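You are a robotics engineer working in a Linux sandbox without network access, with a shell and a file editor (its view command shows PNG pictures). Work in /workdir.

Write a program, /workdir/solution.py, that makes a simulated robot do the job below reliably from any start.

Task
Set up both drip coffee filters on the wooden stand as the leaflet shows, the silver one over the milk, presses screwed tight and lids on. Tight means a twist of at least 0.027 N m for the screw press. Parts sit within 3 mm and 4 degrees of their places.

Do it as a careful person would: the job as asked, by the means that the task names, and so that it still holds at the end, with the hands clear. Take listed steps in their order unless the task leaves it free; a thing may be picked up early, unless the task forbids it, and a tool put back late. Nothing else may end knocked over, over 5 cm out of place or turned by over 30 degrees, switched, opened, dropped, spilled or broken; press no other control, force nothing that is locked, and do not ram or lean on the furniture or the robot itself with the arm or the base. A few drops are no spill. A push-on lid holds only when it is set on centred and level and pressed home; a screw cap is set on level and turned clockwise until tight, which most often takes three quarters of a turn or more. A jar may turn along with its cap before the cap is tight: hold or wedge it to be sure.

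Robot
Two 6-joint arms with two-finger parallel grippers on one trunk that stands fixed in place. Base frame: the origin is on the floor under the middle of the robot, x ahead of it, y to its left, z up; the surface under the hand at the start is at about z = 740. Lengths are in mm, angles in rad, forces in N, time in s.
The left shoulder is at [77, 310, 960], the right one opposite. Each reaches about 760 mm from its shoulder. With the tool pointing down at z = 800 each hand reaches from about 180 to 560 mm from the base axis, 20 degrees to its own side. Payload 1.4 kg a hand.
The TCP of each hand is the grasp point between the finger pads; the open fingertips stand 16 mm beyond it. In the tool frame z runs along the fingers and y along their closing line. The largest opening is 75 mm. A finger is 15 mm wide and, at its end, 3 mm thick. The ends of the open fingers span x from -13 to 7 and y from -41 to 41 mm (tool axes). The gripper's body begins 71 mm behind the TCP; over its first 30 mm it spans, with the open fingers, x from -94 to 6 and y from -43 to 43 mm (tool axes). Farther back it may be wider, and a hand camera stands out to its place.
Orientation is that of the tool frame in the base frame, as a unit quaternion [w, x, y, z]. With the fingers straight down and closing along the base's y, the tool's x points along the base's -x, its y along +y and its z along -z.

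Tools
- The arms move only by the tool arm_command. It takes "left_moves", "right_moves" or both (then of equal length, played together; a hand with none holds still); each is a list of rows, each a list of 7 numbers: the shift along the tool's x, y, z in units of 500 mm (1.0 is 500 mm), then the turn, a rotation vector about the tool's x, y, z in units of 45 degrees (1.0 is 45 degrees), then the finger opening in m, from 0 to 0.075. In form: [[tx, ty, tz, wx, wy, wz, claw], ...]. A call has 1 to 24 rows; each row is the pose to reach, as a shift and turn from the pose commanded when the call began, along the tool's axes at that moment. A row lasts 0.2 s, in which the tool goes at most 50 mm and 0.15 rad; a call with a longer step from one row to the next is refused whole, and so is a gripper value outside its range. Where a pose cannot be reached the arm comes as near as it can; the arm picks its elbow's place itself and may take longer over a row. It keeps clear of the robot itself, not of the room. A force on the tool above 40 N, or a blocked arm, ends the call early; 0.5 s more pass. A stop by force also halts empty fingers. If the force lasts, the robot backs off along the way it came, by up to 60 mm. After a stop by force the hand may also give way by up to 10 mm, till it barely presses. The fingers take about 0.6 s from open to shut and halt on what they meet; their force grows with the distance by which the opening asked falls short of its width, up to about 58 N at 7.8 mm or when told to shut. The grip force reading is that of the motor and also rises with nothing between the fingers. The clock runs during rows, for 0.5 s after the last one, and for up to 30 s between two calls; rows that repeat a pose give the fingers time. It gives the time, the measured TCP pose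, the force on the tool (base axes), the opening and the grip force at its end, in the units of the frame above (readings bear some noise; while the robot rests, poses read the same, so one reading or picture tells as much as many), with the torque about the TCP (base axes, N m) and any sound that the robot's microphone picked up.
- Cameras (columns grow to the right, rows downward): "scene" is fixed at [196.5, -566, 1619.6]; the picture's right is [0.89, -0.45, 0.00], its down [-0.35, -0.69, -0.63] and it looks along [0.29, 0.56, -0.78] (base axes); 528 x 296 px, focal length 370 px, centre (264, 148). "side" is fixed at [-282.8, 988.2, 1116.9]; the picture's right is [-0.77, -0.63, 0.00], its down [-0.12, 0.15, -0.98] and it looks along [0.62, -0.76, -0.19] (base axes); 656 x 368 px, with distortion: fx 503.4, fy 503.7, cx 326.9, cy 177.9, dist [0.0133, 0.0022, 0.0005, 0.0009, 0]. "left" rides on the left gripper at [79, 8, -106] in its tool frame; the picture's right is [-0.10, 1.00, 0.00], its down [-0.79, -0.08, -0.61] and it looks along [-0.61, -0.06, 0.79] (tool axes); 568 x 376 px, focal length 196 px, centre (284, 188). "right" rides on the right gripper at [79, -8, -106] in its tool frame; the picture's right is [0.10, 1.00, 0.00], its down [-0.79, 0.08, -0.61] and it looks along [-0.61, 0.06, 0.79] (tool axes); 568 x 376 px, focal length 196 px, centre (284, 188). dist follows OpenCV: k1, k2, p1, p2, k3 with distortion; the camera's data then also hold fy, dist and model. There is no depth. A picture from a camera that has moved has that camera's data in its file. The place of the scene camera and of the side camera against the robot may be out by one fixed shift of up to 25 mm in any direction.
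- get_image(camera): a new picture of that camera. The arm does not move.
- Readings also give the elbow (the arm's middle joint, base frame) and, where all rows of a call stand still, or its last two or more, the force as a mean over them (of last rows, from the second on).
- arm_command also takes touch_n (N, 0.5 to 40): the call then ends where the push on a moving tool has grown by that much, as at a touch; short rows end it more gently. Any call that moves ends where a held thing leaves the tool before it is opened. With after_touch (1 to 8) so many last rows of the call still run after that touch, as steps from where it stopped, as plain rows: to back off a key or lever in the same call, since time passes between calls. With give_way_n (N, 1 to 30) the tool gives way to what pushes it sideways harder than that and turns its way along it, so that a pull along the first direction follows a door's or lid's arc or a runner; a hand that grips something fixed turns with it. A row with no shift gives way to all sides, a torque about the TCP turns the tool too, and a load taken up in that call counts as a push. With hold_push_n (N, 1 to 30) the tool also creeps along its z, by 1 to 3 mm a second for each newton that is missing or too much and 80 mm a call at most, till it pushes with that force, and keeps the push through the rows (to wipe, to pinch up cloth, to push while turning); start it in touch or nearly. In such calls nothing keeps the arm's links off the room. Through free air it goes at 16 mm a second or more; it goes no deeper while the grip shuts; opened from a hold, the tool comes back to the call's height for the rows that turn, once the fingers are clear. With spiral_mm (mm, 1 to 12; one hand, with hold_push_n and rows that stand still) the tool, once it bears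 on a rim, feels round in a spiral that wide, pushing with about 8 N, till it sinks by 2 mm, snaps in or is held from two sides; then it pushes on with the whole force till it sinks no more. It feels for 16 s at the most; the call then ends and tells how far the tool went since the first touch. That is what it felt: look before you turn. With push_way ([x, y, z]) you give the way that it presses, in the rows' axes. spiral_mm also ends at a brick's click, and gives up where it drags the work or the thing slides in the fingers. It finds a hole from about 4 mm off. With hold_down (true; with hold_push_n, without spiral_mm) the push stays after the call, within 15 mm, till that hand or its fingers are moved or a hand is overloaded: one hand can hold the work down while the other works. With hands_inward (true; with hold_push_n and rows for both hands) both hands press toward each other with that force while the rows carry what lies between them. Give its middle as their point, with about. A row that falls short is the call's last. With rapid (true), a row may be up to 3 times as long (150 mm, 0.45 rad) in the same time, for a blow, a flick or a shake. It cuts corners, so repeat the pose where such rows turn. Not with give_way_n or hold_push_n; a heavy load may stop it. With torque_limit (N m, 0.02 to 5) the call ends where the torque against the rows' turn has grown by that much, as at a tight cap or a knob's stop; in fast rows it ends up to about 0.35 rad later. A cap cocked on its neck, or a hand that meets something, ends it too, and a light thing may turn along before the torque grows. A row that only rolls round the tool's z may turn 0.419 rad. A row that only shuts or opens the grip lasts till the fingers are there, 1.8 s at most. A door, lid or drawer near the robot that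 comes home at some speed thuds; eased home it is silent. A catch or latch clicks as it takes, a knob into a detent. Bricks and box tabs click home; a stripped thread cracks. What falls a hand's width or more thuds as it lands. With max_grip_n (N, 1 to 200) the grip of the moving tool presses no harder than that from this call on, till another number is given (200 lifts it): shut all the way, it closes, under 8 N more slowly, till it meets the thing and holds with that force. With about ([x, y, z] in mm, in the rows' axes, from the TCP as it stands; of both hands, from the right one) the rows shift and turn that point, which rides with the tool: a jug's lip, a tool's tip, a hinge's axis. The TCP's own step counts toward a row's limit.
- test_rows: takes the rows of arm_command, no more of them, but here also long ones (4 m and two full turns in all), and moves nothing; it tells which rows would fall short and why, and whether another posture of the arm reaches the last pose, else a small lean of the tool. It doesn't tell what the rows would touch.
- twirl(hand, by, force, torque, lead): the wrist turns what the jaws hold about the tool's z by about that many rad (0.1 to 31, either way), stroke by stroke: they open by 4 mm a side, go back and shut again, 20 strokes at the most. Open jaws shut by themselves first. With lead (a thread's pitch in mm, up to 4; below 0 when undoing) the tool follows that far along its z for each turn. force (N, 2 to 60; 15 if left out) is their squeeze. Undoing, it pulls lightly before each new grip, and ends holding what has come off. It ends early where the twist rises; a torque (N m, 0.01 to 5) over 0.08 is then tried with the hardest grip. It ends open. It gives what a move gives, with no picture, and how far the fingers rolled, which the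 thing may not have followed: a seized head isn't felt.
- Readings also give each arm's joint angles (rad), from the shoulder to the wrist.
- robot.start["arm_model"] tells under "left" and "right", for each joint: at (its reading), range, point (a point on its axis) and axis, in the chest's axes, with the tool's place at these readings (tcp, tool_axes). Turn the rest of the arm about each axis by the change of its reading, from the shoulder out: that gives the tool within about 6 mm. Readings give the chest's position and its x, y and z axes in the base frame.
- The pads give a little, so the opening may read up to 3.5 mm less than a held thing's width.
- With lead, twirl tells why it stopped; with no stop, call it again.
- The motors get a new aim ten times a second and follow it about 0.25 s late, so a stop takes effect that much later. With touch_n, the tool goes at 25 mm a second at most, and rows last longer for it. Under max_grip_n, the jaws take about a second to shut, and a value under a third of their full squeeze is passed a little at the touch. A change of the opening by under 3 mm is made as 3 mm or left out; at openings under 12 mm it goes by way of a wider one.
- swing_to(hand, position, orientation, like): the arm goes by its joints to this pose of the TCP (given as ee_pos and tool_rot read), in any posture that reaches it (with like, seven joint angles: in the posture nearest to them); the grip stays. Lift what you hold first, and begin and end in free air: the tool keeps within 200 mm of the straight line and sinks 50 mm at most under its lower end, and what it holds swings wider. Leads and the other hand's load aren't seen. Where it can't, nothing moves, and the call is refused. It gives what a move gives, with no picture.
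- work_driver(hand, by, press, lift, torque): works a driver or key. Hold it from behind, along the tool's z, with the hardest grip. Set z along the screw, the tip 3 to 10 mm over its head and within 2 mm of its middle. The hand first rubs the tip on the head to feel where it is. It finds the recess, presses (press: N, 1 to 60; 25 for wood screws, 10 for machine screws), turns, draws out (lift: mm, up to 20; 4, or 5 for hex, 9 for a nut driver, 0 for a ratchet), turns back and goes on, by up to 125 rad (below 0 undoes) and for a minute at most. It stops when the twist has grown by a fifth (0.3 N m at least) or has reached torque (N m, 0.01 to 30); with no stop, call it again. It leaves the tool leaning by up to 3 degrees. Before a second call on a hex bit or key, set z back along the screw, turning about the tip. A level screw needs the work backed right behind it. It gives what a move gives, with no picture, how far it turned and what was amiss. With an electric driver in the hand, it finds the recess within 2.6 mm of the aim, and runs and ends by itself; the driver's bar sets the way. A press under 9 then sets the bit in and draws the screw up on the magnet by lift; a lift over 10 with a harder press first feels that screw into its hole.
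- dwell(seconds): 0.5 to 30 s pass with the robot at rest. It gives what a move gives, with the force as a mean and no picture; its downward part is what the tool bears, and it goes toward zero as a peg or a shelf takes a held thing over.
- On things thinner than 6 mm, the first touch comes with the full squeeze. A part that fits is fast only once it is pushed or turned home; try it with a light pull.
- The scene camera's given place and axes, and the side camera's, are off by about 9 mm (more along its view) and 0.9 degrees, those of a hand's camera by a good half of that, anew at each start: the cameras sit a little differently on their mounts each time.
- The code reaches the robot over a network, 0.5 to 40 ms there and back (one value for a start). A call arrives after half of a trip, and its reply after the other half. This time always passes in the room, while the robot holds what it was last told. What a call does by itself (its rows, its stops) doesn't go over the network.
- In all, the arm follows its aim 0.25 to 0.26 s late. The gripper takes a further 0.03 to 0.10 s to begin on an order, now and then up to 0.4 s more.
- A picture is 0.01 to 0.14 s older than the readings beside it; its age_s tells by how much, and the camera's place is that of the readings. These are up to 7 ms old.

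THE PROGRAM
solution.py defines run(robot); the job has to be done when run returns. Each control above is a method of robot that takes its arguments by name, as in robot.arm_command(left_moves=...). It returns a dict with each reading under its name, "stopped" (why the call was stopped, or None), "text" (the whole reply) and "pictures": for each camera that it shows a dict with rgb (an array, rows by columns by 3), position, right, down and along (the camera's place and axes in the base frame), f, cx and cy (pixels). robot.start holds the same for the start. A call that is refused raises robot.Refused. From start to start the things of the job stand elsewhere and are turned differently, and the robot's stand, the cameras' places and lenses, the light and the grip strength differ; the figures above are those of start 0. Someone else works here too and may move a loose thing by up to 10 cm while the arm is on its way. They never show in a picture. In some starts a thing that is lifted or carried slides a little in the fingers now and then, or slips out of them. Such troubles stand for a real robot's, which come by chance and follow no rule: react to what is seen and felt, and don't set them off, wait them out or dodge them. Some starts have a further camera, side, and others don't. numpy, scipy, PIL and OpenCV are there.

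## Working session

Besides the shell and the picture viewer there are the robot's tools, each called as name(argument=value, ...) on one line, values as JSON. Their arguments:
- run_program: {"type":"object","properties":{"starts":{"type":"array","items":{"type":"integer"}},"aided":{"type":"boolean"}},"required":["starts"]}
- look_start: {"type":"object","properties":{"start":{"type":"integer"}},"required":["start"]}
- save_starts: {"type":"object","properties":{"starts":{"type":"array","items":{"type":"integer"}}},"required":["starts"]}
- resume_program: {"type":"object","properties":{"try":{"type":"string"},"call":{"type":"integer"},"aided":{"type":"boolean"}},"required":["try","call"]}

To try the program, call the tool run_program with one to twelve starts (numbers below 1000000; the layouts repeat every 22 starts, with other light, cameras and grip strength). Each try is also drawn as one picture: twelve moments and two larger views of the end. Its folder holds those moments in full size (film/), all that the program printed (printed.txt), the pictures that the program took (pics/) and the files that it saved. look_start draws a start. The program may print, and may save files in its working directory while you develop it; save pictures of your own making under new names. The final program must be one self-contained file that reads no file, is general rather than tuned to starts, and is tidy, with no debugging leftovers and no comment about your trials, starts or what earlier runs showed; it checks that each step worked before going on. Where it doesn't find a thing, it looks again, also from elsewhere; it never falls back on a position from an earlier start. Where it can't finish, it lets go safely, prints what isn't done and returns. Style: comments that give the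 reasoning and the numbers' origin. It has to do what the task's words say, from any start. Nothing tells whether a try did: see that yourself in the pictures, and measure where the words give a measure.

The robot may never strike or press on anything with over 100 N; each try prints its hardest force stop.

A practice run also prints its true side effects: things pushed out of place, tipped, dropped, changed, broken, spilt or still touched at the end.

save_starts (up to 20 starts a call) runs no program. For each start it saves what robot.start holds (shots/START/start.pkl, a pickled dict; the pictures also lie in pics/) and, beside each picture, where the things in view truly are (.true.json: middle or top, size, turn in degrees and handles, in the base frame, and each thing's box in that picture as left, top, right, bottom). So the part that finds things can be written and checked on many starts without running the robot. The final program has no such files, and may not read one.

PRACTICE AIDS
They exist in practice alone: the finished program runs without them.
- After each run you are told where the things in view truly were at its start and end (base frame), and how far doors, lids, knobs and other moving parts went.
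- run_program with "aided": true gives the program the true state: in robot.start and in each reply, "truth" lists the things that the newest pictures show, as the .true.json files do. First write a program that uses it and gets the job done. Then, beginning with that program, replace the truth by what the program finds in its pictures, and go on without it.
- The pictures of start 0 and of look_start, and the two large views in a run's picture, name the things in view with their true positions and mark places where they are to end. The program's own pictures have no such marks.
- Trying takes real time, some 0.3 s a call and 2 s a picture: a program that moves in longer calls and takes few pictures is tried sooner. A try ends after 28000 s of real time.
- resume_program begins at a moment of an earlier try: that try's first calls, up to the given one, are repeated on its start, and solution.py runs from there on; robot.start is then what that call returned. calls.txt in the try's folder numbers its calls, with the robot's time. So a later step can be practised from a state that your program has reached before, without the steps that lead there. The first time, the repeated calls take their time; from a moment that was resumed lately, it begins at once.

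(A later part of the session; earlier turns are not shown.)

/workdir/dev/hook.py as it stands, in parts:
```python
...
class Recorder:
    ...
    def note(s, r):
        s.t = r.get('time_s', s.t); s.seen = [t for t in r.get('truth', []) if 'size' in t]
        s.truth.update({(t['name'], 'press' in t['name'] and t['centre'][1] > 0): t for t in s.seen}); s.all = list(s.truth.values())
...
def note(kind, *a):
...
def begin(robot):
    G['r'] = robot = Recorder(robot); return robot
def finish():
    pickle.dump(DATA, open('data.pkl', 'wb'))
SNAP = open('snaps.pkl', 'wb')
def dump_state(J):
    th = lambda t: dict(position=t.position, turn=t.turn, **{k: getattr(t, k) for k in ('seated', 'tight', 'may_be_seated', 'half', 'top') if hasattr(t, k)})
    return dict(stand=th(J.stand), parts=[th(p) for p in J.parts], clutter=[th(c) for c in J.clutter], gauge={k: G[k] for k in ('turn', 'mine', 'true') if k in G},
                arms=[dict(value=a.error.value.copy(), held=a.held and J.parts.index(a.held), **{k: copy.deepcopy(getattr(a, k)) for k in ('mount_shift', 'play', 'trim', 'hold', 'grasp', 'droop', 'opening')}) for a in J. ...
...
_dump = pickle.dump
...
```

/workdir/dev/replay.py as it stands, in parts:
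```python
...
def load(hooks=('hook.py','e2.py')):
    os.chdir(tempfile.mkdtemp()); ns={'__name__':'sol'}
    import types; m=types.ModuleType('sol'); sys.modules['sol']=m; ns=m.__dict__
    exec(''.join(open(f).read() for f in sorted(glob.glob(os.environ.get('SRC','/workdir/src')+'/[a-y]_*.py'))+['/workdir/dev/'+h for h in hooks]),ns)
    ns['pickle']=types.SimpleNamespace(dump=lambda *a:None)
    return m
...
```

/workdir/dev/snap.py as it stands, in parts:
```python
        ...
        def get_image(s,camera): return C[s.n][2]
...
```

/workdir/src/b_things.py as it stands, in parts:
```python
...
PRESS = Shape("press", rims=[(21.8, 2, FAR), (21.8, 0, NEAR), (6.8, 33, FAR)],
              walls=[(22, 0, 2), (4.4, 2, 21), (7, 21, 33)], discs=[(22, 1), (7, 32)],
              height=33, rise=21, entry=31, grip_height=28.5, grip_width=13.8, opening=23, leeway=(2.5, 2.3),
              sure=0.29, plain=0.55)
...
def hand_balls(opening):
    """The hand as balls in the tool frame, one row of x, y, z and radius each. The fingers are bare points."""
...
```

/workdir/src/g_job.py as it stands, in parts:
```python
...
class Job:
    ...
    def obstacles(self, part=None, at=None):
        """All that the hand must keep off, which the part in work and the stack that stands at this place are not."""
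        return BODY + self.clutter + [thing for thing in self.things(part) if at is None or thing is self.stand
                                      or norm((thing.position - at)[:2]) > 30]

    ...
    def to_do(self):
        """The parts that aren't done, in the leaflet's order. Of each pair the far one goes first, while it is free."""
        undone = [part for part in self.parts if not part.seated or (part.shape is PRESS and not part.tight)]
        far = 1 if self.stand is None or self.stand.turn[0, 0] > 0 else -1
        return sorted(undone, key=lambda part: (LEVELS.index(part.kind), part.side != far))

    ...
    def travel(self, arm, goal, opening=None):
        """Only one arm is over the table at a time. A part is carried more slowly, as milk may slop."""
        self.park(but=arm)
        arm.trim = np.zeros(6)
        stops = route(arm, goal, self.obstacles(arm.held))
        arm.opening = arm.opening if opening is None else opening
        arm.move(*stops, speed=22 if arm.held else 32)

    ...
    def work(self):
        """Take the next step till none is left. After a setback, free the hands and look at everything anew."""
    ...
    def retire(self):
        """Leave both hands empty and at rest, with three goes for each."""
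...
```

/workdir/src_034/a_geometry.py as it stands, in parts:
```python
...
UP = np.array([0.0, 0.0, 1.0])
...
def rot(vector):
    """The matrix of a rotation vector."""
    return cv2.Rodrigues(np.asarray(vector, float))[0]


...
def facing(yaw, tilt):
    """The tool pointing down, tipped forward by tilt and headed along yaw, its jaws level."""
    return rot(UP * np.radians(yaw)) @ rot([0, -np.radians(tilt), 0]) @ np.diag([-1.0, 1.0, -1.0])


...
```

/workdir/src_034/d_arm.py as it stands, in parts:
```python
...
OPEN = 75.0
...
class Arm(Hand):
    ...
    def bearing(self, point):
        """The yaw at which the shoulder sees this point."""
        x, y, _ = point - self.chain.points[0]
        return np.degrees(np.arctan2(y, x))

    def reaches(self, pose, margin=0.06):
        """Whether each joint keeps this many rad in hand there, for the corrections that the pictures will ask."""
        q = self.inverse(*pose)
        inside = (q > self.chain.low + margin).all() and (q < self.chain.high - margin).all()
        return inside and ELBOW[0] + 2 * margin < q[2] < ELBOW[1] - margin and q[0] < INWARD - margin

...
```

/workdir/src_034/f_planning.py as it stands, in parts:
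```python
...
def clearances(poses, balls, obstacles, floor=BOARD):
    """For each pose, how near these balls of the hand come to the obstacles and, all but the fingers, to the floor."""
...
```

View /workdir/start0/pics/000_scene.png

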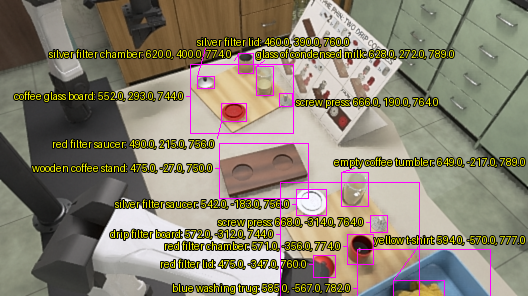

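```bash
cd /workdir && cat src/d_arm.py && sed -n 1,162p src/f_planning.py && cat dev/build.sh dev/final.sh dev/e2.py
```

```text
# ---------------------------------------------------------------------------------------------------------------------
# Moving a soft arm
# ---------------------------------------------------------------------------------------------------------------------

OPEN = 75.0
# The elbow's readings between which it is used: it is straight at 0.24, and its range ends at 3.1 with the arm folded
# flat, which the hand's own bulk doesn't allow.
ELBOW = np.array([0.33, 2.72])
# The first joint's reading beyond which the arm would swing into the trunk.
INWARD = 1.17
# The joints, as measured from how the readings trail the commands: their stiffness (N mm/rad), the angle by which
# friction holds each back (for the shoulder more with each mm of reach), and the play between motor and link.
STIFFNESS = np.array([80, 80, 80, 10, 10, 10]) * 1000.0
FRICTION = np.array([3.6, 4.5, 5.5, 4.6, 5.0, 5.0]) / 1000
FRICTION_PER_REACH = np.array([0, 0.018, 0, 0, 0, 0]) / 1000
PLAY = np.array([2.2, 0, 0, 0.4, 0.7, 0.4]) / 1000


class Trouble(Exception):
    """A step went wrong in a way that a fresh look and another go may mend."""


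class Stopped(Trouble):
    """The robot ended a move early."""


class Lost(Trouble):
    """A thing isn't where it was last seen."""


class Missing(Trouble):
    """A thing wasn't found from anywhere."""


def between(start, end, shares):
    """The poses at these shares of the straight way from one pose to another."""
    turn = rotvec(end[1] @ start[1].T)
    return [(start[0] + (end[0] - start[0]) * share, rot(turn * share) @ start[1]) for share in shares]


def gap(start, end):
    """The way between two poses in mm, with a turn counted at the 300 mm from the fingertips to the wrist."""
    return max(norm(end[0] - start[0]), 300 * norm(rotvec(end[1] @ start[1].T)))


def eased(count):
    """The shares of a way in so many steps, at half speed at its ends so that the soft arm doesn't swing."""
    share = np.arange(1, count + 1) / count
    return share / 2 + (1 - np.cos(np.pi * share)) / 4


class Arm(Hand):
    """An arm that is told true poses, and works out the commands that get it there against its errors and friction."""

    def __init__(self, robot, name):
        super().__init__(robot.start, name)
        self.robot, self.reading = robot, robot.start
        self.command = self.q
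        # Beside the robot, high over the table and out of the other arm's way.
        self.rest = np.array([270.0, 450 * self.side, 960]), facing(0, 10)
        self.opening = OPEN
        self.lift = 0.0           # the upward force that the hand is to exert
        self.droop = np.zeros(6)  # how far the commands have to lead the joints; learnt from each free move
        self.trim = np.zeros(6)   # the joints' errors near this pose, from the last picture
        # The part in the hand, its hold as last seen, and its hold when the jaws closed or it last slid.
        self.held = self.hold = self.grasp = None

    def read(self, key):
        return np.array(self.reading[f"{self.name}_{key}"])

    @property
    def motors(self):
        return self.read("joint angles")[JOINTS]

    @property
    def q(self):
        return self.motors + self.play

    @property
    def pose(self):
        return self.forward(self.q + self.trim)[:2]

    @property
    def parked(self):
        return norm(self.pose[0] - self.rest[0]) < 40

    def bearing(self, point):
        """The yaw at which the shoulder sees this point."""
        x, y, _ = point - self.chain.points[0]
        return np.degrees(np.arctan2(y, x))

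    def reaches(self, pose, margin=0.06):
        """Whether each joint keeps this many rad in hand there, for the corrections that the pictures will ask."""
        q = self.inverse(*pose)
        inside = (q > self.chain.low + margin).all() and (q < self.chain.high - margin).all()
        return inside and ELBOW[0] + 2 * margin < q[2] < ELBOW[1] - margin and q[0] < INWARD - margin

    def joints_for(self, pose):
        """The readings at which the hand comes nearest to this pose, which may be up to one row's length away."""
        q = np.clip(self.inverse(*pose, bend=ELBOW), self.chain.low + 0.01, self.chain.high - 0.01)
        if gap(self.forward(q), pose) > 50:
            raise Trouble(f"the {self.name} arm can't reach {pose[0].round()}")
        return q - self.trim

    def send(self, commands, turned_at=None, **limits):
        """Run these joint commands as rows. turned_at is where each joint last changed its way, for its play."""
        links = self.q if turned_at is None else turned_at
        for some in (commands[first:first + 24] for first in range(0, len(commands), 24)):
            origin, axes = self.chain.forward(self.command)[:2]
            rows = [[*((position - origin) @ axes / 500).tolist(), *(rotvec(axes.T @ tool) / (np.pi / 4)).tolist(),
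                     self.opening / 1000] for position, tool, *_ in map(self.chain.forward, some)]
            self.reading = self.robot.arm_command(**{self.name + "_moves": rows}, **limits)
            self.command = some[-1]
            self.play = np.clip(links - self.motors, -PLAY, PLAY)
            # The motors trail their command by 0.1 rad at the most, unless the robot has cut a row short.
            if self.reading["stopped"] or abs(self.command - self.motors).max() > 0.14:
                self.command, self.lift = self.motors, 0.0
                raise Stopped(f"the {self.name} arm was stopped: {self.reading['stopped'] or 'it fell short'}")

    def start_afresh(self):
        """Rows count from the robot's last command, which a stop leaves unknown. A swing on the spot sets it anew."""
        command = self.motors
        self.reading = self.robot.swing_to(hand=self.name, position=self.read("ee_pos").tolist(),
                                           orientation=self.read("tool_rot").tolist(),
                                           like=self.read("joint angles").tolist())
        self.command, self.droop = command, np.zeros(6)

    def balance(self, q, lift):
        """The command that holds these joint angles while the hand exerts this lift, and the friction about it.

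        Each joint gets its own share of the force. A command that merely lay lower would bend the wrist, which is
        eight times softer than the rest, and slide the hand forward."""
        position, _, points, axes = self.forward(q)
        torque = np.cross(axes, position - points)[:, 2] * lift
        return q + self.droop + torque / STIFFNESS, FRICTION + FRICTION_PER_REACH * norm((points[3] - points[0])[:2])

    def follow(self, poses, lift=None, free=True, **limits):
        """Go through these poses, a row each, while the lift changes to the one given. free: nothing is touched."""
        lifts = np.linspace(self.lift, self.lift if lift is None else lift, len(poses) + 1)[1:]
        commands, last, way, run = [self.command], self.q, np.zeros(6), np.zeros(6)
        for pose, self.lift in zip(poses, lifts):
            q = self.joints_for(pose)
            # Keep track of each joint's way and of how far it has run that way, to half a step of its encoder.
            moves = abs(q - last) > 0.0009
            run = np.where(moves & (np.sign(q - last) != way), 0, run) + moves * abs(q - last)
            way, last = np.where(moves, np.sign(q - last), way), np.where(moves, q, last)
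            # A joint that moves is led by its friction and play; one that is to stand is eased, so that it sticks.
            centre, friction = self.balance(q, self.lift)
            command = centre + np.where(way, way * (friction + PLAY), -self.play)
            # A row may be 50 mm or 0.15 rad long, which gap counts as 45.
            rows = int(gap(self.chain.forward(commands[-1]), self.chain.forward(command)) / 42) + 1
            commands += list(np.linspace(commands[-1], command, rows + 1)[1:])
        self.send(commands[1:] + commands[-1:], last - way * run, **limits)
        if free:
            # Joints stick and slip by 5 mrad, so what is left over after a shorter run says nothing about the droop.
            self.droop += (q - self.q) * np.interp(run, [0.003, 0.005, 0.2], [0, 0.25, 0.5])

    def move(self, *stops, speed=30.0, **how):
        """Go straight from pose to pose, at about speed mm a row."""
        poses = [self.pose]
        for stop in stops:
            poses += between(poses[-1], stop, eased(int(gap(poses[-1], stop) / speed + 2.5)))
        self.follow(poses[1:], **how)

    def nudge(self, point, way):
        """Shift this point of the hand by a small level way with the wrist alone, whose steps are the finest."""
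        q = self.q + self.trim
        points, axes = self.forward(q)[2:]
        step = np.zeros(6)
        step[3:5] = np.linalg.solve(np.cross(axes, point - points)[3:5, :2].T, way[:2])
        self.follow([self.forward(q + step * share)[:2] for share in (0.6, 1)], free=False)

    def grip(self, opening, **limits):
        """Ease the joints, so that the hand neither creeps on nor springs back, and then work the jaws."""
        self.send([self.balance(self.motors, self.lift)[0]])
        self.opening = opening
        self.send([self.command], **limits)

    def grips(self, shape):
        """Whether the jaws read this shape's width, give or take the 3.5 mm by which the pads may yield."""
        return abs(self.read("grip_width") - shape.grip_width) < 3.5

    def look(self):
        picture = self.robot.get_image(camera=self.name)["pictures"][self.name]
        return View(self, picture, float(self.read("grip_width")))


# ---------------------------------------------------------------------------------------------------------------------
# Choosing holds and ways
# ---------------------------------------------------------------------------------------------------------------------

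# The spot between the pads that is to meet a part: 5 mm short of the fingertips, so that these clear its flange.
PAD = np.array([2.5, 0.0, 11.0])
# An empty hand travels over the glasses. A part is carried just over the stand, where a fall does least harm.
CRUISE = BOARD + GLASS.height + 10
CARRY = STAND_TOP + 25
# A press goes down by six turns of its 0.8 mm thread.
SINK = 5.0
# The hand's tilts against a standing part's axis. Straight down it reaches only 490 mm, at 50 degrees 690; beyond 75
# its camera, which hangs under the fingers, is on the table. What lies can be held at any angle.
TILTS = range(10, 76, 5)
ALL_TILTS = range(-145, 146, 5)
# Held so, a part goes from lying to standing with the hand never more than 45 degrees off the vertical.
RIGHTING = -45
# For what the wrist can't turn all the way: the holds to take it with, and the axes, past its tipping point, at which
# to let it go just over the table.
TOPPLING = {UPTURNED: ((-50, -45, 45, 50), tipped(108, 12)), TOPPLED: ((-90, -80, -70, 70, 80, 90), tipped(40, 12))}


def planned_hold(shape, tilt):
    """A hold is the part's foot and its axis in the tool frame. This one has the pads on the axis at grip height."""
    axis = facing(0, tilt)[2]
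    return PAD - axis * shape.grip_height, axis


def upright(axis):
    """A held part's own axes in the tool frame: ahead, along the jaws' closing line, and up its axis."""
    across = unit([0, 1, 0] - axis[1] * axis)
    return np.array([np.cross(across, axis), across, axis]).T


def stance(hold, position, axis, yaw):
    """The tool's pose that has a part held so at this position and along this axis, the hand headed along yaw."""
    tool = leaning(axis) @ rot(UP * np.radians(yaw)) @ upright(hold[1]).T
    return position - tool @ hold[0], tool


def raised(pose, height):
    return pose[0] + UP * height, pose[1]


def backed(pose, distance):
    """Drawn back halfway between straight up and along the fingers, which lifts the low camera as it goes."""
    return pose[0] + unit(UP - pose[1][:, 2]) * distance, pose[1]


def about(pose, point, angle):
    """The pose swung by this many degrees round the vertical through the point."""
    turn = rot(UP * np.radians(angle))
    return point + turn @ (pose[0] - point), turn @ pose[1]


def swung(start, end):
    """The degrees round the vertical from one pose to the other."""
    return np.degrees(rotvec(end[1] @ start[1].T)[2])


def part_balls(shape, hold):
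    """A held part as small balls round its foot and round its top."""
    foot, axis = hold
    points = np.vstack([ring(shape.radius, 0, 12), ring(shape.walls[-1][0], shape.height, 12), np.zeros(3)])
    return np.hstack([foot + points @ leaning(axis).T, np.ones((len(points), 1))])


def clearances(poses, balls, obstacles, floor=BOARD):
    """For each pose, how near these balls of the hand come to the obstacles and, all but the fingers, to the floor."""
    points = np.array([position + balls[:, :3] @ tool.T for position, tool in poses])
    nearest = np.where(balls[:, 3] > 0, points[..., 2] - floor, np.inf)
    for obstacle in obstacles:
        nearest = np.minimum(nearest, obstacle.distance(points))
    return (nearest - balls[:, 3]).min(1)


def strain(arm, poses, balls, obstacles, floor=BOARD):
    """What speaks against working through these poses: 0 is easy, 10 tight, infinity out of the question."""
    if not all(map(arm.reaches, poses)):
        return np.inf
    room = clearances(poses, balls, obstacles, floor).min()
    if room < 0:
        return np.inf
    # Things are known to about 5 mm, so 6 mm of room is tight. With the elbow under 1.2 rad the arm is so straight that
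    # a short move outward takes big turns of shoulder and elbow, and ends erratically.
    return max(16 - room, 0) ** 2 / 10 + 25 * max(1.2 - arm.inverse(*poses[0])[2], 0)


def best_heading(arm, shape, hold, position, axis, obstacles, hover):
    """The strain and the yaw of the easiest way to have the part there, come down to it by hover mm, and draw back."""
    balls, floor, options = hand_balls(shape.opening), min(BOARD, position[2]), []
    for yaw in arm.bearing(position) + np.arange(-180, 180, 10):
        pose = stance(hold, position, axis, yaw)
        jaws = pose[1][:, 1]
        aside = abs((np.degrees(np.arctan2(-jaws[0], jaws[1])) - arm.bearing(position) + 180) % 360 - 180)
        tilt = np.degrees(np.arccos(-pose[1][2, 2]))
        # The jaws have to be fairly level to pass round a part that rests on something; the wrist rolls 118 degrees.
        if abs(jaws[2]) < 0.4 and aside < 125 and tilt < 85:
            poses = [pose, raised(pose, hover), backed(pose, 35), backed(pose, 75)]
            # Best is a hand in line with its arm and at about 28 degrees, where its camera sees both foot and seat.
            awkwardness = aside / 30 + max(aside - 80, 0) / 4 + abs(tilt - 28) / 15 + max(tilt - 50, 0) / 5
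            options.append((strain(arm, poses, balls, obstacles, floor) + awkwardness + 3 * abs(jaws[2]), yaw))
    return min(options, default=(np.inf, 0.0))


def route(arm, goal, obstacles):
    """The stops of the lowest way to the goal, up, across and down, that keeps 25 mm clear once it is under way."""
    def lifted(pose, height):
        """The pose raised to that height, and drawn in toward the shoulder as far as the arm needs for that."""
        inward = unit((arm.chain.points[0] - pose[0]) * [1, 1, 0])
        options = [(pose[0] + UP * (height - pose[0][2]) + inward * way, pose[1]) for way in range(0, 161, 8)]
        return pose if height <= pose[0][2] else next(filter(arm.reaches, options), options[0])

    def along(stops):
        """A pose every 15 mm, without the first."""
        return [pose for a, b in zip(stops, stops[1:])
                for pose in between(a, b, np.linspace(0, 1, int(gap(a, b) / 15) + 2)[1:])]

    def reachable(poses):
        return all(arm.reaches(pose, margin=0.02) or gap(start, pose) < 20 for pose in poses)

    start, balls = arm.pose, hand_balls(max(arm.opening, arm.read("grip_width")))
    if arm.held:
        balls = np.vstack([balls, part_balls(arm.held.shape, arm.hold)])
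    hang = -min((balls[:, :3] @ tool[2] - balls[:, 3]).min() for _, tool in (start, goal))
    lowest, options = (CARRY if arm.held else CRUISE) + hang, []
    # At 1080 mm even a held glass passes over a finished stack with room to spare.
    for height in np.arange(lowest, 1081, 10):
        ends = [lifted(start, height), lifted(goal, height)]
        stops = [start, *ends, goal]
        if reachable(ends) and not reachable(along(ends)):
            # Where the straight line runs into a joint's end, go across by the joints.
            stops[1:3] = [arm.forward(q)[:2] for q in np.linspace(*(arm.inverse(*end) for end in ends), 6)]
        poses = [start, *along(stops)]
        if reachable(poses):
            # The ends may be close to things; from there the room has to grow by 0.4 mm for each mm of the way.
            room, points = clearances(poses, balls, obstacles, TABLE), np.array([pose[0] for pose in poses])
            wanted = np.minimum(room[0] + 0.4 * norm(points - start[0]), room[-1] + 0.4 * norm(points - goal[0]))
            shortfall = (np.minimum(wanted, 25) - room).max()
            options.append((shortfall + (height - lowest) / 30, [b for a, b in zip(stops, stops[1:]) if gap(a, b) > 1]))
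            if shortfall <= 1:
                break
    if not options:
        raise Trouble(f"the {arm.name} arm has no way to {goal[0].round()}")
    note("route", round(min(option[0] for option in options)), len(options))
    return min(options, key=lambda option: option[0])[1] or [goal]


def widest_stroke(arm, tilt, position, obstacles):
    """The degrees through which the hand can turn a press at this position in one go, and the yaw to begin at."""
    yaws = arm.bearing(position) + np.arange(90, -91, -5)
    poses = [stance(planned_hold(PRESS, tilt), position, UP, yaw) for yaw in yaws]
    rooms = clearances([raised(pose, -SINK) for pose in poses], hand_balls(PRESS.opening), obstacles)
    best, run = (0, 0.0), []
    for yaw, pose, room in zip(yaws, poses, rooms):
        # With its elbow straighter than 0.65 rad the arm no longer keeps to a circle.
        fits = room > 10 and arm.reaches(pose) and arm.reaches(backed(pose, 45)) and arm.inverse(*pose)[2] > 0.65
        run = run + [yaw] if fits else []
        best = max(best, (run[0] - yaw, run[0])) if run else best
    return best
#!/bin/bash
# usage: build.sh [hook files...]
cd /workdir; cat src/[a-y]_*.py "$@" > solution.py; python -m py_compile solution.py && wc -l solution.py
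#!/bin/bash
# the final file: src without the note lines
cd /workdir; cat src/[a-y]_*.py | grep -v '^ *note(' > solution.py; python -m py_compile solution.py && wc -l solution.py; awk 'length>120{print FNR": "length": "$0}' solution.py; grep -n "note(" solution.py
_run=run
def run(robot):
    robot=begin(robot); t0=time.process_time()
    try: _run(robot)
    except Exception as e:
        note('FAIL',traceback.format_exc()); print(repr(e))
    note('END cpu',round(time.process_time()-t0)); finish()
```

```bash
cd /workdir && python3 - <<'E'
import json,glob
for s in range(22):
    t=json.load(open(f'shots/{s}/pics/000_scene.true.json'))['things']
    u=[x for x in t if 'stand' in x['name']][0]; print(s,u['centre'][:2],u['yaw']%180,end=' | ')
E
grep -n "centre\|jaws\|FAIL\|PUSH" runs/036_start58/log.txt | tail -12; tail -8 runs/036_start58/log.txt; tail -5 runs/036_start58/calls.txt | cut -c1-300
```

```text
0 [475.0, -27.0] 171.0 | 1 [457.0, 56.0] 55.0 | 2 [549.0, -19.0] 4.0 | 3 [489.0, 55.0] 13.0 | 4 [558.0, -4.0] 56.0 | 5 [462.0, -34.0] 81.0 | 6 [508.0, 31.0] 89.0 | 7 [462.0, 29.0] 15.0 | 8 [462.0, 62.0] 91.0 | 9 [488.0, 7.0] 168.0 | 10 [509.0, -72.0] 31.0 | 11 [495.0, -15.0] 22.0 | 12 [527.0, -26.0] 156.0 | 13 [531.0, 34.0] 59.0 | 14 [530.0, 25.0] 103.0 | 15 [456.0, 5.0] 111.0 | 16 [506.0, -94.0] 165.0 | 17 [489.0, -51.0] 159.0 | 18 [454.0, 15.0] 120.0 | 19 [500.0, 31.0] 107.0 | 20 [510.0, 29.0] 154.0 | 21 [519.0, 14.0] 27.0 | 271:505 772s jaws left [ 0.8 -0. ] 0.8 -1.1 [1.0, 0.08] -17.2
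272:507 773s jaws left [ 0.8 -0. ] 0.8 -1.1 [1.0, 0.08] -17.2
273:509 774s jaws left [ 0.8 -0. ] 0.8 -0.8 [1.0, 0.08] -17.2
277:520 794s centre 1 lid [0.7 0.5] ch [-3.7 -0.3] max 3.7 true [-0.5 -0.5] [-0.5 -0.5] a0.85/0.60
280:525 805s jaws left [ 0.  -0.4] -0.4 0.8 [-0.08, 1.0] -19.2
281:527 807s jaws left [ 0.  -0.4] -0.4 -0.5 [-0.08, 1.0] -19.2
285:537 824s centre 1 lid [1.2 0.2] ch [-3.3 -1.4] max 3.5 true [ 0.5 -0.5] [-0.5 -0.5] a0.87/0.60
287:541 830s jaws right [-0.5  0.1] 0.5 1.5 [-0.94, 0.34] -17.1
288:543 831s jaws right [-0.5  0.1] 0.5 0.5 [-0.94, 0.34] -17.1
289:546 835s FAIL Traceback (most recent call last):
291:    J.slide(lid, J.stand.recess(lid.side) * [1, 1, 0] - lid.position * [1, 1, 0] + 4.5 * np.array([np.cos(a), np.sin(a), 0])); J.centre(lid)
293:  File "solution.py", line 1914, in centre
    ~~~~~~~~^^^^^^^^^^^^^
  File "solution.py", line 947, in grip
    self.send([self.balance(self.motors, self.lift)[0]])
    ~~~~~~~~~^^^^^^^^^^^^^^^^^^^^^^^^^^^^^^^^^^^^^^^^^^^
  File "solution.py", line 890, in send
    raise Stopped(f"the {self.name} arm was stopped: {self.reading['stopped'] or 'it fell short'}")
<run_path>.Stopped: the right arm was stopped: stopped in row 1 (right hand): the held thing left the tool; the commanded pose is now the measured one

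542 831.3 s arm_command
543 831.3 s get_image
544 832.2 s arm_command
545 833.9 s arm_command
546 834.7 s arm_command
```

```bash
cd /workdir && cat > dev/e9.py <<'E'
# practice only: build the stacks without presses, then look at them from many poses
def run(robot):
    robot = begin(robot)
    J = Job(robot); todo = Job.to_do
    J.to_do = lambda: [p for p in todo(J) if p.kind is not PRESS]
    J.centre = lambda lid: None
    META = []
    try:
        J.work()
        for arm in J.arms:
            for lid in J.parts[8:]:
                if not lid.seated: continue
                recess = J.stand.recess(lid.side)
                for tilt, aside, least in ((20, 25, 40), (20, 0, 40), (20, -25, 40), (20, -45, 40), (8, -45, 20), (8, -25, 20), (8, 0, 20), (30, 0, 80), (30, -25, 80), (20, -45, 100), (20, -25, 100)):
                    yaw = arm.bearing(recess) + aside * arm.side
                    poses = [(lid.position + rot(UP * np.radians(yaw)) @ [-back, 0, 66], facing(yaw, tilt)) for back in range(least, 301, 20)]
                    k = next((k for k, pose in enumerate(poses) if arm.reaches(pose, margin=0.15) and clearances([pose], hand_balls(OPEN), J.obstacles())[0] > 15), None)
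                    if k is None: continue
                    try:
                        J.travel(arm, poses[k], OPEN)
                        _dump(('multi', G['r'].n + 1, J.arms.index(arm), J.parts.index(lid), dump_state(J)), SNAP); SNAP.flush()
                        META.append((G['r'].n + 1, arm.name, lid.side, tilt, aside, least, least + 20 * k))
                        robot.get_image(camera=arm.name)
                    except Trouble as e:
                        note('skip', e)
        J.retire(); print('todo', [p.name for p in J.to_do()], len(META))
    except Exception as e:
        note('FAIL', traceback.format_exc()); print(repr(e))
    pickle.dump(META, open('meta.pkl', 'wb'))
    finish()
E
dev/build.sh dev/hook.py dev/e9.py
```

```text
2173 solution.py
```

run_program(starts=[24,26,29,32,34,36,38,41], aided=true)

```text
start 24: the program ran to its end; ended at 447 s after 341 calls; force stops 0; side effects: none; picture: runs/037_start24/film.png
truly, at the start (base frame, mm): wooden coffee stand middle [549.0, -19.0, 750.0], turned -176.0 degrees; glass of condensed milk middle [647.0, 200.0, 789.0], turned -143.0 degrees; silver filter saucer middle [532.0, -172.0, 754.0], turned -101.0 degrees; silver filter chamber middle [642.0, 442.0, 771.0], turned 109.0 degrees; silver filter lid middle [520.0, 438.0, 759.0], turned 155.0 degrees; empty coffee tumbler middle [628.0, -211.0, 789.0], turned 164.0 degrees; red filter saucer middle [461.0, 299.0, 756.0], turned 58.0 degrees; red filter chamber middle [638.0, -407.0, 774.0], turned -180.0 degrees; red filter lid middle [501.0, -363.0, 760.0], turned 164.0 degrees; screw press middle [488.0, 199.0, 764.0], turned -9.0 degrees; screw press middle [572.0, -312.0, 764.0], turned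 -90.0 degrees; yellow t-shirt middle [594.0, -570.0, 777.0], its own corners (two of the hem, then the upper outer ends) [[590.0, -491.0, 746.0], [598.0, -563.0, 746.0], [496.0, -619.0, 746.0], [671.0, -516.0, 746.0]], the middle of its top edge [571.0, -654.0, 750.0], 21% lying open; blue washing trug middle [585.0, -567.0, 782.0], turned 180.0 degrees; coffee glass board middle [579.0, 299.0, 744.0], turned -91.0 degrees; drip filter board middle [572.0, -312.0, 744.0], turned -90.0 degrees
truly, at the end (base frame, mm): wooden coffee stand middle [549.0, -19.0, 750.0], turned -176.0 degrees; glass of condensed milk middle [608.0, -14.0, 792.0], turned -163.0 degrees; silver filter saucer middle [608.0, -14.0, 835.0], turned -88.0 degrees; silver filter chamber middle [608.0, -14.0, 861.0], turned 65.0 degrees; silver filter lid middle [608.0, -13.0, 894.0], turned 98.0 degrees; empty coffee tumbler middle [489.0, -24.0, 792.0], turned -172.0 degrees; red filter saucer middle [490.0, -23.0, 835.0], turned 21.0 degrees; red filter chamber middle [490.0, -22.0, 861.0], turned -89.0 degrees; red filter lid middle [491.0, -22.0, 894.0], turned -155.0 degrees; screw press middle [488.0, 199.0, 764.0], turned -9.0 degrees; screw press middle [572.0, -312.0, 764.0], turned -90.0 degrees; blue washing trug middle [585.0, -567.0, 782.0], turned 180.0 degrees; yellow t-shirt middle [594.0, -570.0, 777.0], its own corners (two of the hem, then the upper outer ends) [[590.0, -491.0, 746.0], [598.0, -563.0, 746.0], [496.0, -619.0, 746.0], [671.0, -516.0, 746.0]], the middle of its top edge [571.0, -654.0, 750.0], 21% lying open; drip filter board middle [572.0, -312.0, 744.0], turned -90.0 degrees; coffee glass board middle [579.0, 299.0, 744.0], turned -91.0 degrees
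todo [] 40

start 26: the program ran to its end; ended at 1331 s after 685 calls; force stops 0; side effects: none; picture: runs/037_start26/film.png
truly, at the start (base frame, mm): wooden coffee stand middle [558.0, -4.0, 750.0], turned 56.0 degrees; glass of condensed milk middle [576.0, 218.0, 789.0], turned 36.0 degrees; silver filter saucer middle [497.0, -247.0, 756.0], turned -90.0 degrees; silver filter chamber middle [647.0, 398.0, 774.0], turned -90.0 degrees; silver filter lid middle [454.0, 416.0, 760.0], turned -38.0 degrees; empty coffee tumbler middle [714.0, -213.0, 786.0], turned 147.0 degrees; red filter saucer middle [440.0, 213.0, 756.0], turned -112.0 degrees; red filter chamber middle [707.0, -378.0, 772.0], turned -117.0 degrees; red filter lid middle [453.0, -356.0, 760.0], turned 67.0 degrees; screw press middle [442.0, 298.0, 764.0], turned 97.0 degrees; screw press middle [561.0, -397.0, 764.0], turned 91.0 degrees; coffee glass board middle [558.0, 303.0, 744.0], turned -94.0 degrees; drip filter board middle [572.0, -312.0, 744.0], turned -90.0 degrees
truly, at the end (base frame, mm): wooden coffee stand middle [558.0, -4.0, 750.0], turned 56.0 degrees; glass of condensed milk middle [591.0, 46.0, 792.0], turned 20.0 degrees; silver filter saucer middle [593.0, 46.0, 835.0], turned -64.0 degrees; silver filter chamber middle [593.0, 45.0, 861.0], turned -125.0 degrees; silver filter lid middle [454.0, 416.0, 760.0], turned -38.0 degrees; empty coffee tumbler middle [523.0, -54.0, 792.0], turned 168.0 degrees; red filter saucer middle [525.0, -54.0, 835.0], turned -137.0 degrees; red filter chamber middle [779.0, -392.0, 766.0], turned -119.0 degrees; red filter lid middle [453.0, -356.0, 760.0], turned 67.0 degrees; screw press middle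 [442.0, 298.0, 764.0], turned 97.0 degrees; screw press middle [561.0, -397.0, 764.0], turned 91.0 degrees; blue washing trug middle [585.0, -567.0, 782.0], turned 180.0 degrees; yellow t-shirt middle [594.0, -570.0, 777.0], its own corners (two of the hem, then the upper outer ends) [[590.0, -491.0, 746.0], [598.0, -563.0, 746.0], [496.0, -619.0, 746.0], [671.0, -516.0, 746.0]], the middle of its top edge [571.0, -654.0, 750.0], 21% lying open; drip filter board middle [572.0, -312.0, 744.0], turned -90.0 degrees; coffee glass board middle [558.0, 303.0, 744.0], turned -94.0 degrees
Setback: the red filter's chamber isn't where it was.
Setback: no hand can bring the red filter's chamber to its seat.
Setback: no hand can bring the red filter's chamber to its seat.
Setback: no hand can bring the red filter's chamber to its seat.
Setback: no hand can bring the red filter's chamber to its seat.
Setback: no hand can bring the red filter's chamber to its seat.
Setback: no hand can bring the red filter's chamber to its seat.
Setback: no hand can bring the red filter's chamber to its seat.
Setback: no hand can bring the red filter's chamber to its seat.
Setback: no hand can bring the red filter's chamber to its seat.
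Setback: no hand can bring the red filter's chamber to its seat.
todo ["red filter's chamber", "silver filter's lid", "red filter's lid"] 0

start 29: the program ran to its end; ended at 485 s after 377 calls; force stops 0; side effects: none; picture: runs/037_start29/film.png
truly, at the start (base frame, mm): wooden coffee stand middle [462.0, 29.0, 750.0], turned 15.0 degrees; glass of condensed milk middle [653.0, 175.0, 789.0], turned -87.0 degrees; silver filter saucer middle [509.0, -185.0, 756.0], turned 128.0 degrees; silver filter chamber middle [554.0, 179.0, 774.0], turned -179.0 degrees; silver filter lid middle [530.0, 346.0, 760.0], turned 24.0 degrees; empty coffee tumbler middle [622.0, -223.0, 789.0], turned -173.0 degrees; red filter saucer middle [457.0, 221.0, 756.0], turned 67.0 degrees; red filter chamber middle [653.0, -335.0, 774.0], turned -60.0 degrees; red filter lid middle [513.0, -401.0, 760.0], turned 84.0 degrees; screw press middle [440.0, 410.0, 763.0], turned 47.0 degrees; screw press middle [504.0, -310.0, 764.0], turned -48.0 degrees; coffee glass board middle [560.0, 272.0, 744.0], turned -90.0 degrees; yellow t-shirt middle [594.0, -570.0, 777.0], its own corners (two of the hem, then the upper outer ends) [[590.0, -491.0, 746.0], [598.0, -563.0, 746.0], [496.0, -619.0, 746.0], [671.0, -516.0, 746.0]], the middle of its top edge [571.0, -654.0, 750.0], 21% lying open; blue washing trug middle [585.0, -567.0, 782.0], turned 180.0 degrees; drip filter board middle [572.0, -312.0, 744.0], turned -90.0 degrees
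truly, at the end (base frame, mm): wooden coffee stand middle [462.0, 29.0, 750.0], turned 15.0 degrees; glass of condensed milk middle [521.0, 45.0, 792.0], turned -105.0 degrees; silver filter saucer middle [522.0, 45.0, 835.0], turned 151.0 degrees; silver filter chamber middle [521.0, 45.0, 861.0], turned 165.0 degrees; silver filter lid middle [521.0, 46.0, 894.0], turned -12.0 degrees; empty coffee tumbler middle [403.0, 12.0, 792.0], turned -144.0 degrees; red filter saucer middle [405.0, 13.0, 835.0], turned 37.0 degrees; red filter chamber middle [405.0, 14.0, 861.0], turned -15.0 degrees; red filter lid middle [405.0, 14.0, 894.0], turned 139.0 degrees; screw press middle [440.0, 410.0, 763.0], turned 47.0 degrees; screw press middle [504.0, -310.0, 764.0], turned -48.0 degrees; blue washing trug middle [585.0, -567.0, 782.0], turned 180.0 degrees; yellow t-shirt middle [594.0, -570.0, 777.0], its own corners (two of the hem, then the upper outer ends) [[590.0, -491.0, 746.0], [598.0, -563.0, 746.0], [496.0, -619.0, 746.0], [671.0, -516.0, 746.0]], the middle of its top edge [571.0, -654.0, 750.0], 21% lying open; drip filter board middle [572.0, -312.0, 744.0], turned -90.0 degrees; coffee glass board middle [560.0, 273.0, 744.0], turned -90.0 degrees
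todo [] 44

start 32: the program ran to its end; ended at 438 s after 342 calls; force stops 0; side effects: none; picture: runs/037_start32/film.png
truly, at the start (base frame, mm): wooden coffee stand middle [509.0, -72.0, 750.0], turned -149.0 degrees; glass of condensed milk middle [678.0, 179.0, 789.0], turned -28.0 degrees; silver filter saucer middle [451.0, -299.0, 756.0], turned -176.0 degrees; silver filter chamber middle [567.0, 138.0, 774.0], turned 151.0 degrees; silver filter lid middle [463.0, 288.0, 760.0], turned -106.0 degrees; empty coffee tumbler middle [623.0, -324.0, 789.0], turned 130.0 degrees; red filter saucer middle [515.0, 388.0, 754.0], turned 9.0 degrees; red filter chamber middle [603.0, -435.0, 774.0], turned -91.0 degrees; red filter lid middle [473.0, -391.0, 760.0], turned -79.0 degrees; screw press middle [471.0, 183.0, 764.0], turned -66.0 degrees; screw press middle [574.0, -235.0, 764.0], turned -88.0 degrees; drip filter board middle [572.0, -362.0, 744.0], turned -90.0 degrees; blue washing trug middle [585.0, -617.0, 782.0], turned 180.0 degrees; yellow t-shirt middle [594.0, -620.0, 777.0], its own corners (two of the hem, then the upper outer ends) [[590.0, -541.0, 746.0], [598.0, -613.0, 746.0], [496.0, -669.0, 746.0], [671.0, -566.0, 746.0]], the middle of its top edge [571.0, -704.0, 750.0], 21% lying open; coffee glass board middle [572.0, 250.0, 744.0], turned -90.0 degrees
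truly, at the end (base frame, mm): wooden coffee stand middle [509.0, -72.0, 750.0], turned -149.0 degrees; glass of condensed milk middle [560.0, -40.0, 792.0], turned -51.0 degrees; silver filter saucer middle [561.0, -41.0, 835.0], turned -145.0 degrees; silver filter chamber middle [562.0, -42.0, 861.0], turned 135.0 degrees; silver filter lid middle [562.0, -42.0, 894.0], turned -139.0 degrees; empty coffee tumbler middle [456.0, -102.0, 792.0], turned 160.0 degrees; red filter saucer middle [458.0, -102.0, 835.0], turned -47.0 degrees; red filter chamber middle [458.0, -101.0, 861.0], turned -50.0 degrees; red filter lid middle [459.0, -101.0, 894.0], turned -39.0 degrees; screw press middle [471.0, 183.0, 764.0], turned -66.0 degrees; screw press middle [574.0, -235.0, 764.0], turned -88.0 degrees; drip filter board middle [572.0, -362.0, 744.0], turned -90.0 degrees; blue washing trug middle [585.0, -617.0, 782.0], turned 180.0 degrees; yellow t-shirt middle [594.0, -620.0, 777.0], its own corners (two of the hem, then the upper outer ends) [[590.0, -541.0, 746.0], [598.0, -613.0, 746.0], [496.0, -669.0, 746.0], [671.0, -566.0, 746.0]], the middle of its top edge [571.0, -704.0, 750.0], 21% lying open; coffee glass board middle [572.0, 250.0, 744.0], turned -90.0 degrees
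todo [] 41

start 34: the program ran to its end; ended at 464 s after 332 calls; force stops 0; side effects: none; picture: runs/037_start34/film.png
truly, at the start (base frame, mm): wooden coffee stand middle [527.0, -26.0, 750.0], turned 156.0 degrees; glass of condensed milk middle [633.0, 173.0, 789.0], turned 143.0 degrees; silver filter saucer middle [523.0, -211.0, 756.0], turned 78.0 degrees; silver filter chamber middle [637.0, 298.0, 774.0], turned 173.0 degrees; silver filter lid middle [520.0, 397.0, 760.0], turned 26.0 degrees; empty coffee tumbler middle [709.0, -298.0, 787.0], turned 145.0 degrees; red filter saucer middle [478.0, 181.0, 756.0], turned -78.0 degrees; red filter chamber middle [603.0, -401.0, 774.0], turned 161.0 degrees; red filter lid middle [451.0, -384.0, 760.0], turned 91.0 degrees; screw press middle [462.0, 297.0, 764.0], turned -127.0 degrees; screw press middle [504.0, -310.0, 764.0], turned -142.0 degrees; coffee glass board middle [556.0, 290.0, 744.0], turned -98.0 degrees; blue washing trug middle [585.0, -567.0, 782.0], turned 180.0 degrees; yellow t-shirt middle [594.0, -570.0, 777.0], its own corners (two of the hem, then the upper outer ends) [[590.0, -491.0, 746.0], [598.0, -563.0, 746.0], [496.0, -619.0, 746.0], [671.0, -516.0, 746.0]], the middle of its top edge [571.0, -654.0, 750.0], 21% lying open; drip filter board middle [572.0, -312.0, 744.0], turned -90.0 degrees
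truly, at the end (base frame, mm): wooden coffee stand middle [527.0, -26.0, 750.0], turned 156.0 degrees; glass of condensed milk middle [474.0, -2.0, 792.0], turned 119.0 degrees; silver filter saucer middle [475.0, -2.0, 835.0], turned 104.0 degrees; silver filter chamber middle [476.0, -3.0, 861.0], turned 137.0 degrees; silver filter lid middle [476.0, -4.0, 894.0], turned -23.0 degrees; empty coffee tumbler middle [582.0, -50.0, 792.0], turned -178.0 degrees; red filter saucer middle [583.0, -50.0, 835.0], turned -102.0 degrees; red filter chamber middle [583.0, -50.0, 861.0], turned -113.0 degrees; red filter lid middle [583.0, -50.0, 894.0], turned 129.0 degrees; screw press middle [462.0, 297.0, 764.0], turned -127.0 degrees; screw press middle [504.0, -310.0, 764.0], turned -142.0 degrees; blue washing trug middle [585.0, -567.0, 782.0], turned 180.0 degrees; coffee glass board middle [556.0, 290.0, 744.0], turned -98.0 degrees; yellow t-shirt middle [594.0, -570.0, 777.0], its own corners (two of the hem, then the upper outer ends) [[590.0, -491.0, 746.0], [598.0, -563.0, 746.0], [496.0, -619.0, 746.0], [671.0, -516.0, 746.0]], the middle of its top edge [571.0, -654.0, 750.0], 21% lying open; drip filter board middle [572.0, -312.0, 744.0], turned -90.0 degrees
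todo [] 41

start 36: the program ran to its end; ended at 431 s after 324 calls; force stops 0; side effects: none; picture: runs/037_start36/film.png
truly, at the start (base frame, mm): wooden coffee stand middle [530.0, 25.0, 750.0], turned -77.0 degrees; glass of condensed milk middle [582.0, 203.0, 789.0], turned -111.0 degrees; silver filter saucer middle [437.0, -218.0, 754.0], turned -37.0 degrees; silver filter chamber middle [654.0, 408.0, 774.0], turned -44.0 degrees; silver filter lid middle [557.0, 432.0, 760.0], turned 137.0 degrees; empty coffee tumbler middle [583.0, -229.0, 789.0], turned 41.0 degrees; red filter saucer middle [525.0, 318.0, 756.0], turned -52.0 degrees; red filter chamber middle [658.0, -331.0, 774.0], turned -44.0 degrees; red filter lid middle [468.0, -360.0, 760.0], turned 121.0 degrees; screw press middle [631.0, 311.0, 764.0], turned 50.0 degrees; screw press middle [565.0, -390.0, 764.0], turned 170.0 degrees; coffee glass board middle [564.0, 314.0, 744.0], turned -91.0 degrees; blue washing trug middle [585.0, -567.0, 782.0], turned 180.0 degrees; yellow t-shirt middle [594.0, -570.0, 777.0], its own corners (two of the hem, then the upper outer ends) [[590.0, -491.0, 746.0], [598.0, -563.0, 746.0], [496.0, -619.0, 746.0], [671.0, -516.0, 746.0]], the middle of its top edge [571.0, -654.0, 750.0], 21% lying open; drip filter board middle [572.0, -312.0, 744.0], turned -90.0 degrees
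truly, at the end (base frame, mm): wooden coffee stand middle [530.0, 25.0, 750.0], turned -77.0 degrees; glass of condensed milk middle [517.0, 84.0, 792.0], turned -126.0 degrees; silver filter saucer middle [518.0, 85.0, 835.0], turned -61.0 degrees; silver filter chamber middle [519.0, 84.0, 861.0], turned -80.0 degrees; silver filter lid middle [520.0, 84.0, 894.0], turned 97.0 degrees; empty coffee tumbler middle [542.0, -35.0, 792.0], turned 62.0 degrees; red filter saucer middle [543.0, -34.0, 835.0], turned -91.0 degrees; red filter chamber middle [543.0, -33.0, 861.0], turned -11.0 degrees; red filter lid middle [543.0, -34.0, 894.0], turned 158.0 degrees; screw press middle [631.0, 311.0, 764.0], turned 50.0 degrees; screw press middle [565.0, -390.0, 764.0], turned 170.0 degrees; coffee glass board middle [564.0, 314.0, 744.0], turned -91.0 degrees; blue washing trug middle [585.0, -567.0, 782.0], turned 180.0 degrees; yellow t-shirt middle [594.0, -570.0, 777.0], its own corners (two of the hem, then the upper outer ends) [[590.0, -491.0, 746.0], [598.0, -563.0, 746.0], [496.0, -619.0, 746.0], [671.0, -516.0, 746.0]], the middle of its top edge [571.0, -654.0, 750.0], 21% lying open; drip filter board middle [572.0, -312.0, 744.0], turned -90.0 degrees
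todo [] 43

start 38: the program ran to its end; ended at 433 s after 318 calls; force stops 0; side effects: none; picture: runs/037_start38/film.png
truly, at the start (base frame, mm): wooden coffee stand middle [506.0, -94.0, 750.0], turned -15.0 degrees; glass of condensed milk middle [560.0, 171.0, 789.0], turned 5.0 degrees; silver filter saucer middle [437.0, -324.0, 754.0], turned 21.0 degrees; silver filter chamber middle [662.0, 223.0, 774.0], turned 144.0 degrees; silver filter lid middle [487.0, 346.0, 760.0], turned -96.0 degrees; empty coffee tumbler middle [651.0, -234.0, 789.0], turned -90.0 degrees; red filter saucer middle [453.0, 168.0, 756.0], turned -109.0 degrees; red filter chamber middle [671.0, -311.0, 774.0], turned 16.0 degrees; red filter lid middle [453.0, -428.0, 760.0], turned -89.0 degrees; screw press middle [573.0, 285.0, 764.0], turned 176.0 degrees; screw press middle [640.0, -457.0, 764.0], turned -35.0 degrees; drip filter board middle [572.0, -362.0, 744.0], turned -90.0 degrees; coffee glass board middle [545.0, 205.0, 744.0], turned -109.0 degrees
truly, at the end (base frame, mm): wooden coffee stand middle [506.0, -94.0, 750.0], turned -15.0 degrees; glass of condensed milk middle [447.0, -78.0, 792.0], turned -27.0 degrees; silver filter saucer middle [448.0, -79.0, 835.0], turned 56.0 degrees; silver filter chamber middle [449.0, -80.0, 861.0], turned 107.0 degrees; silver filter lid middle [450.0, -81.0, 894.0], turned -144.0 degrees; empty coffee tumbler middle [565.0, -109.0, 792.0], turned -76.0 degrees; red filter saucer middle [566.0, -109.0, 835.0], turned -138.0 degrees; red filter chamber middle [567.0, -108.0, 861.0], turned 38.0 degrees; red filter lid middle [568.0, -108.0, 894.0], turned -48.0 degrees; screw press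 middle [573.0, 285.0, 764.0], turned 176.0 degrees; screw press middle [640.0, -457.0, 764.0], turned -35.0 degrees; drip filter board middle [572.0, -362.0, 744.0], turned -90.0 degrees; blue washing trug middle [585.0, -617.0, 782.0], turned 180.0 degrees; yellow t-shirt middle [594.0, -620.0, 777.0], its own corners (two of the hem, then the upper outer ends) [[590.0, -541.0, 746.0], [598.0, -613.0, 746.0], [496.0, -669.0, 746.0], [671.0, -566.0, 746.0]], the middle of its top edge [571.0, -704.0, 750.0], 21% lying open; coffee glass board middle [545.0, 205.0, 744.0], turned -109.0 degrees
todo [] 41

start 41: the program ran to its end; ended at 566 s after 413 calls; force stops 0; side effects: none; picture: runs/037_start41/film.png
truly, at the start (base frame, mm): wooden coffee stand middle [500.0, 31.0, 750.0], turned 107.0 degrees; glass of condensed milk middle [656.0, 161.0, 786.0], turned -32.0 degrees; silver filter saucer middle [450.0, -229.0, 756.0], turned -34.0 degrees; silver filter chamber middle [581.0, 385.0, 774.0], turned 109.0 degrees; silver filter lid middle [493.0, 335.0, 760.0], turned -170.0 degrees; empty coffee tumbler middle [580.0, -169.0, 787.0], turned -146.0 degrees; red filter saucer middle [491.0, 247.0, 756.0], turned -91.0 degrees; red filter chamber middle [580.0, -395.0, 774.0], turned -39.0 degrees; red filter lid middle [497.0, -382.0, 760.0], turned -90.0 degrees; screw press middle [567.0, 311.0, 764.0], turned -91.0 degrees; screw press middle [643.0, -291.0, 764.0], turned 75.0 degrees; drip filter board middle [572.0, -312.0, 744.0], turned -90.0 degrees; coffee glass board middle [567.0, 311.0, 744.0], turned -91.0 degrees
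truly, at the end (base frame, mm): wooden coffee stand middle [500.0, 31.0, 750.0], turned 107.0 degrees; glass of condensed milk middle [484.0, 88.0, 792.0], turned -47.0 degrees; silver filter saucer middle [485.0, 87.0, 835.0], turned -73.0 degrees; silver filter chamber middle [485.0, 86.0, 861.0], turned 74.0 degrees; silver filter lid middle [486.0, 86.0, 894.0], turned 158.0 degrees; empty coffee tumbler middle [517.0, -27.0, 792.0], turned -126.0 degrees; red filter saucer middle [518.0, -26.0, 835.0], turned -119.0 degrees; red filter chamber middle [517.0, -26.0, 861.0], turned 43.0 degrees; red filter lid middle [517.0, -26.0, 894.0], turned -48.0 degrees; screw press middle [567.0, 311.0, 764.0], turned -91.0 degrees; screw press middle [643.0, -291.0, 764.0], turned 75.0 degrees; blue washing trug middle [585.0, -567.0, 782.0], turned 180.0 degrees; yellow t-shirt middle [594.0, -570.0, 777.0], its own corners (two of the hem, then the upper outer ends) [[590.0, -491.0, 746.0], [598.0, -563.0, 746.0], [496.0, -619.0, 746.0], [671.0, -516.0, 746.0]], the middle of its top edge [571.0, -654.0, 750.0], 21% lying open; coffee glass board middle [567.0, 311.0, 744.0], turned -91.0 degrees; drip filter board middle [572.0, -312.0, 744.0], turned -90.0 degrees
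Setback: the right arm was stopped: stopped in row 5 (right hand): the held thing left the tool; the commanded pose is now the measured one.
todo [] 44
```

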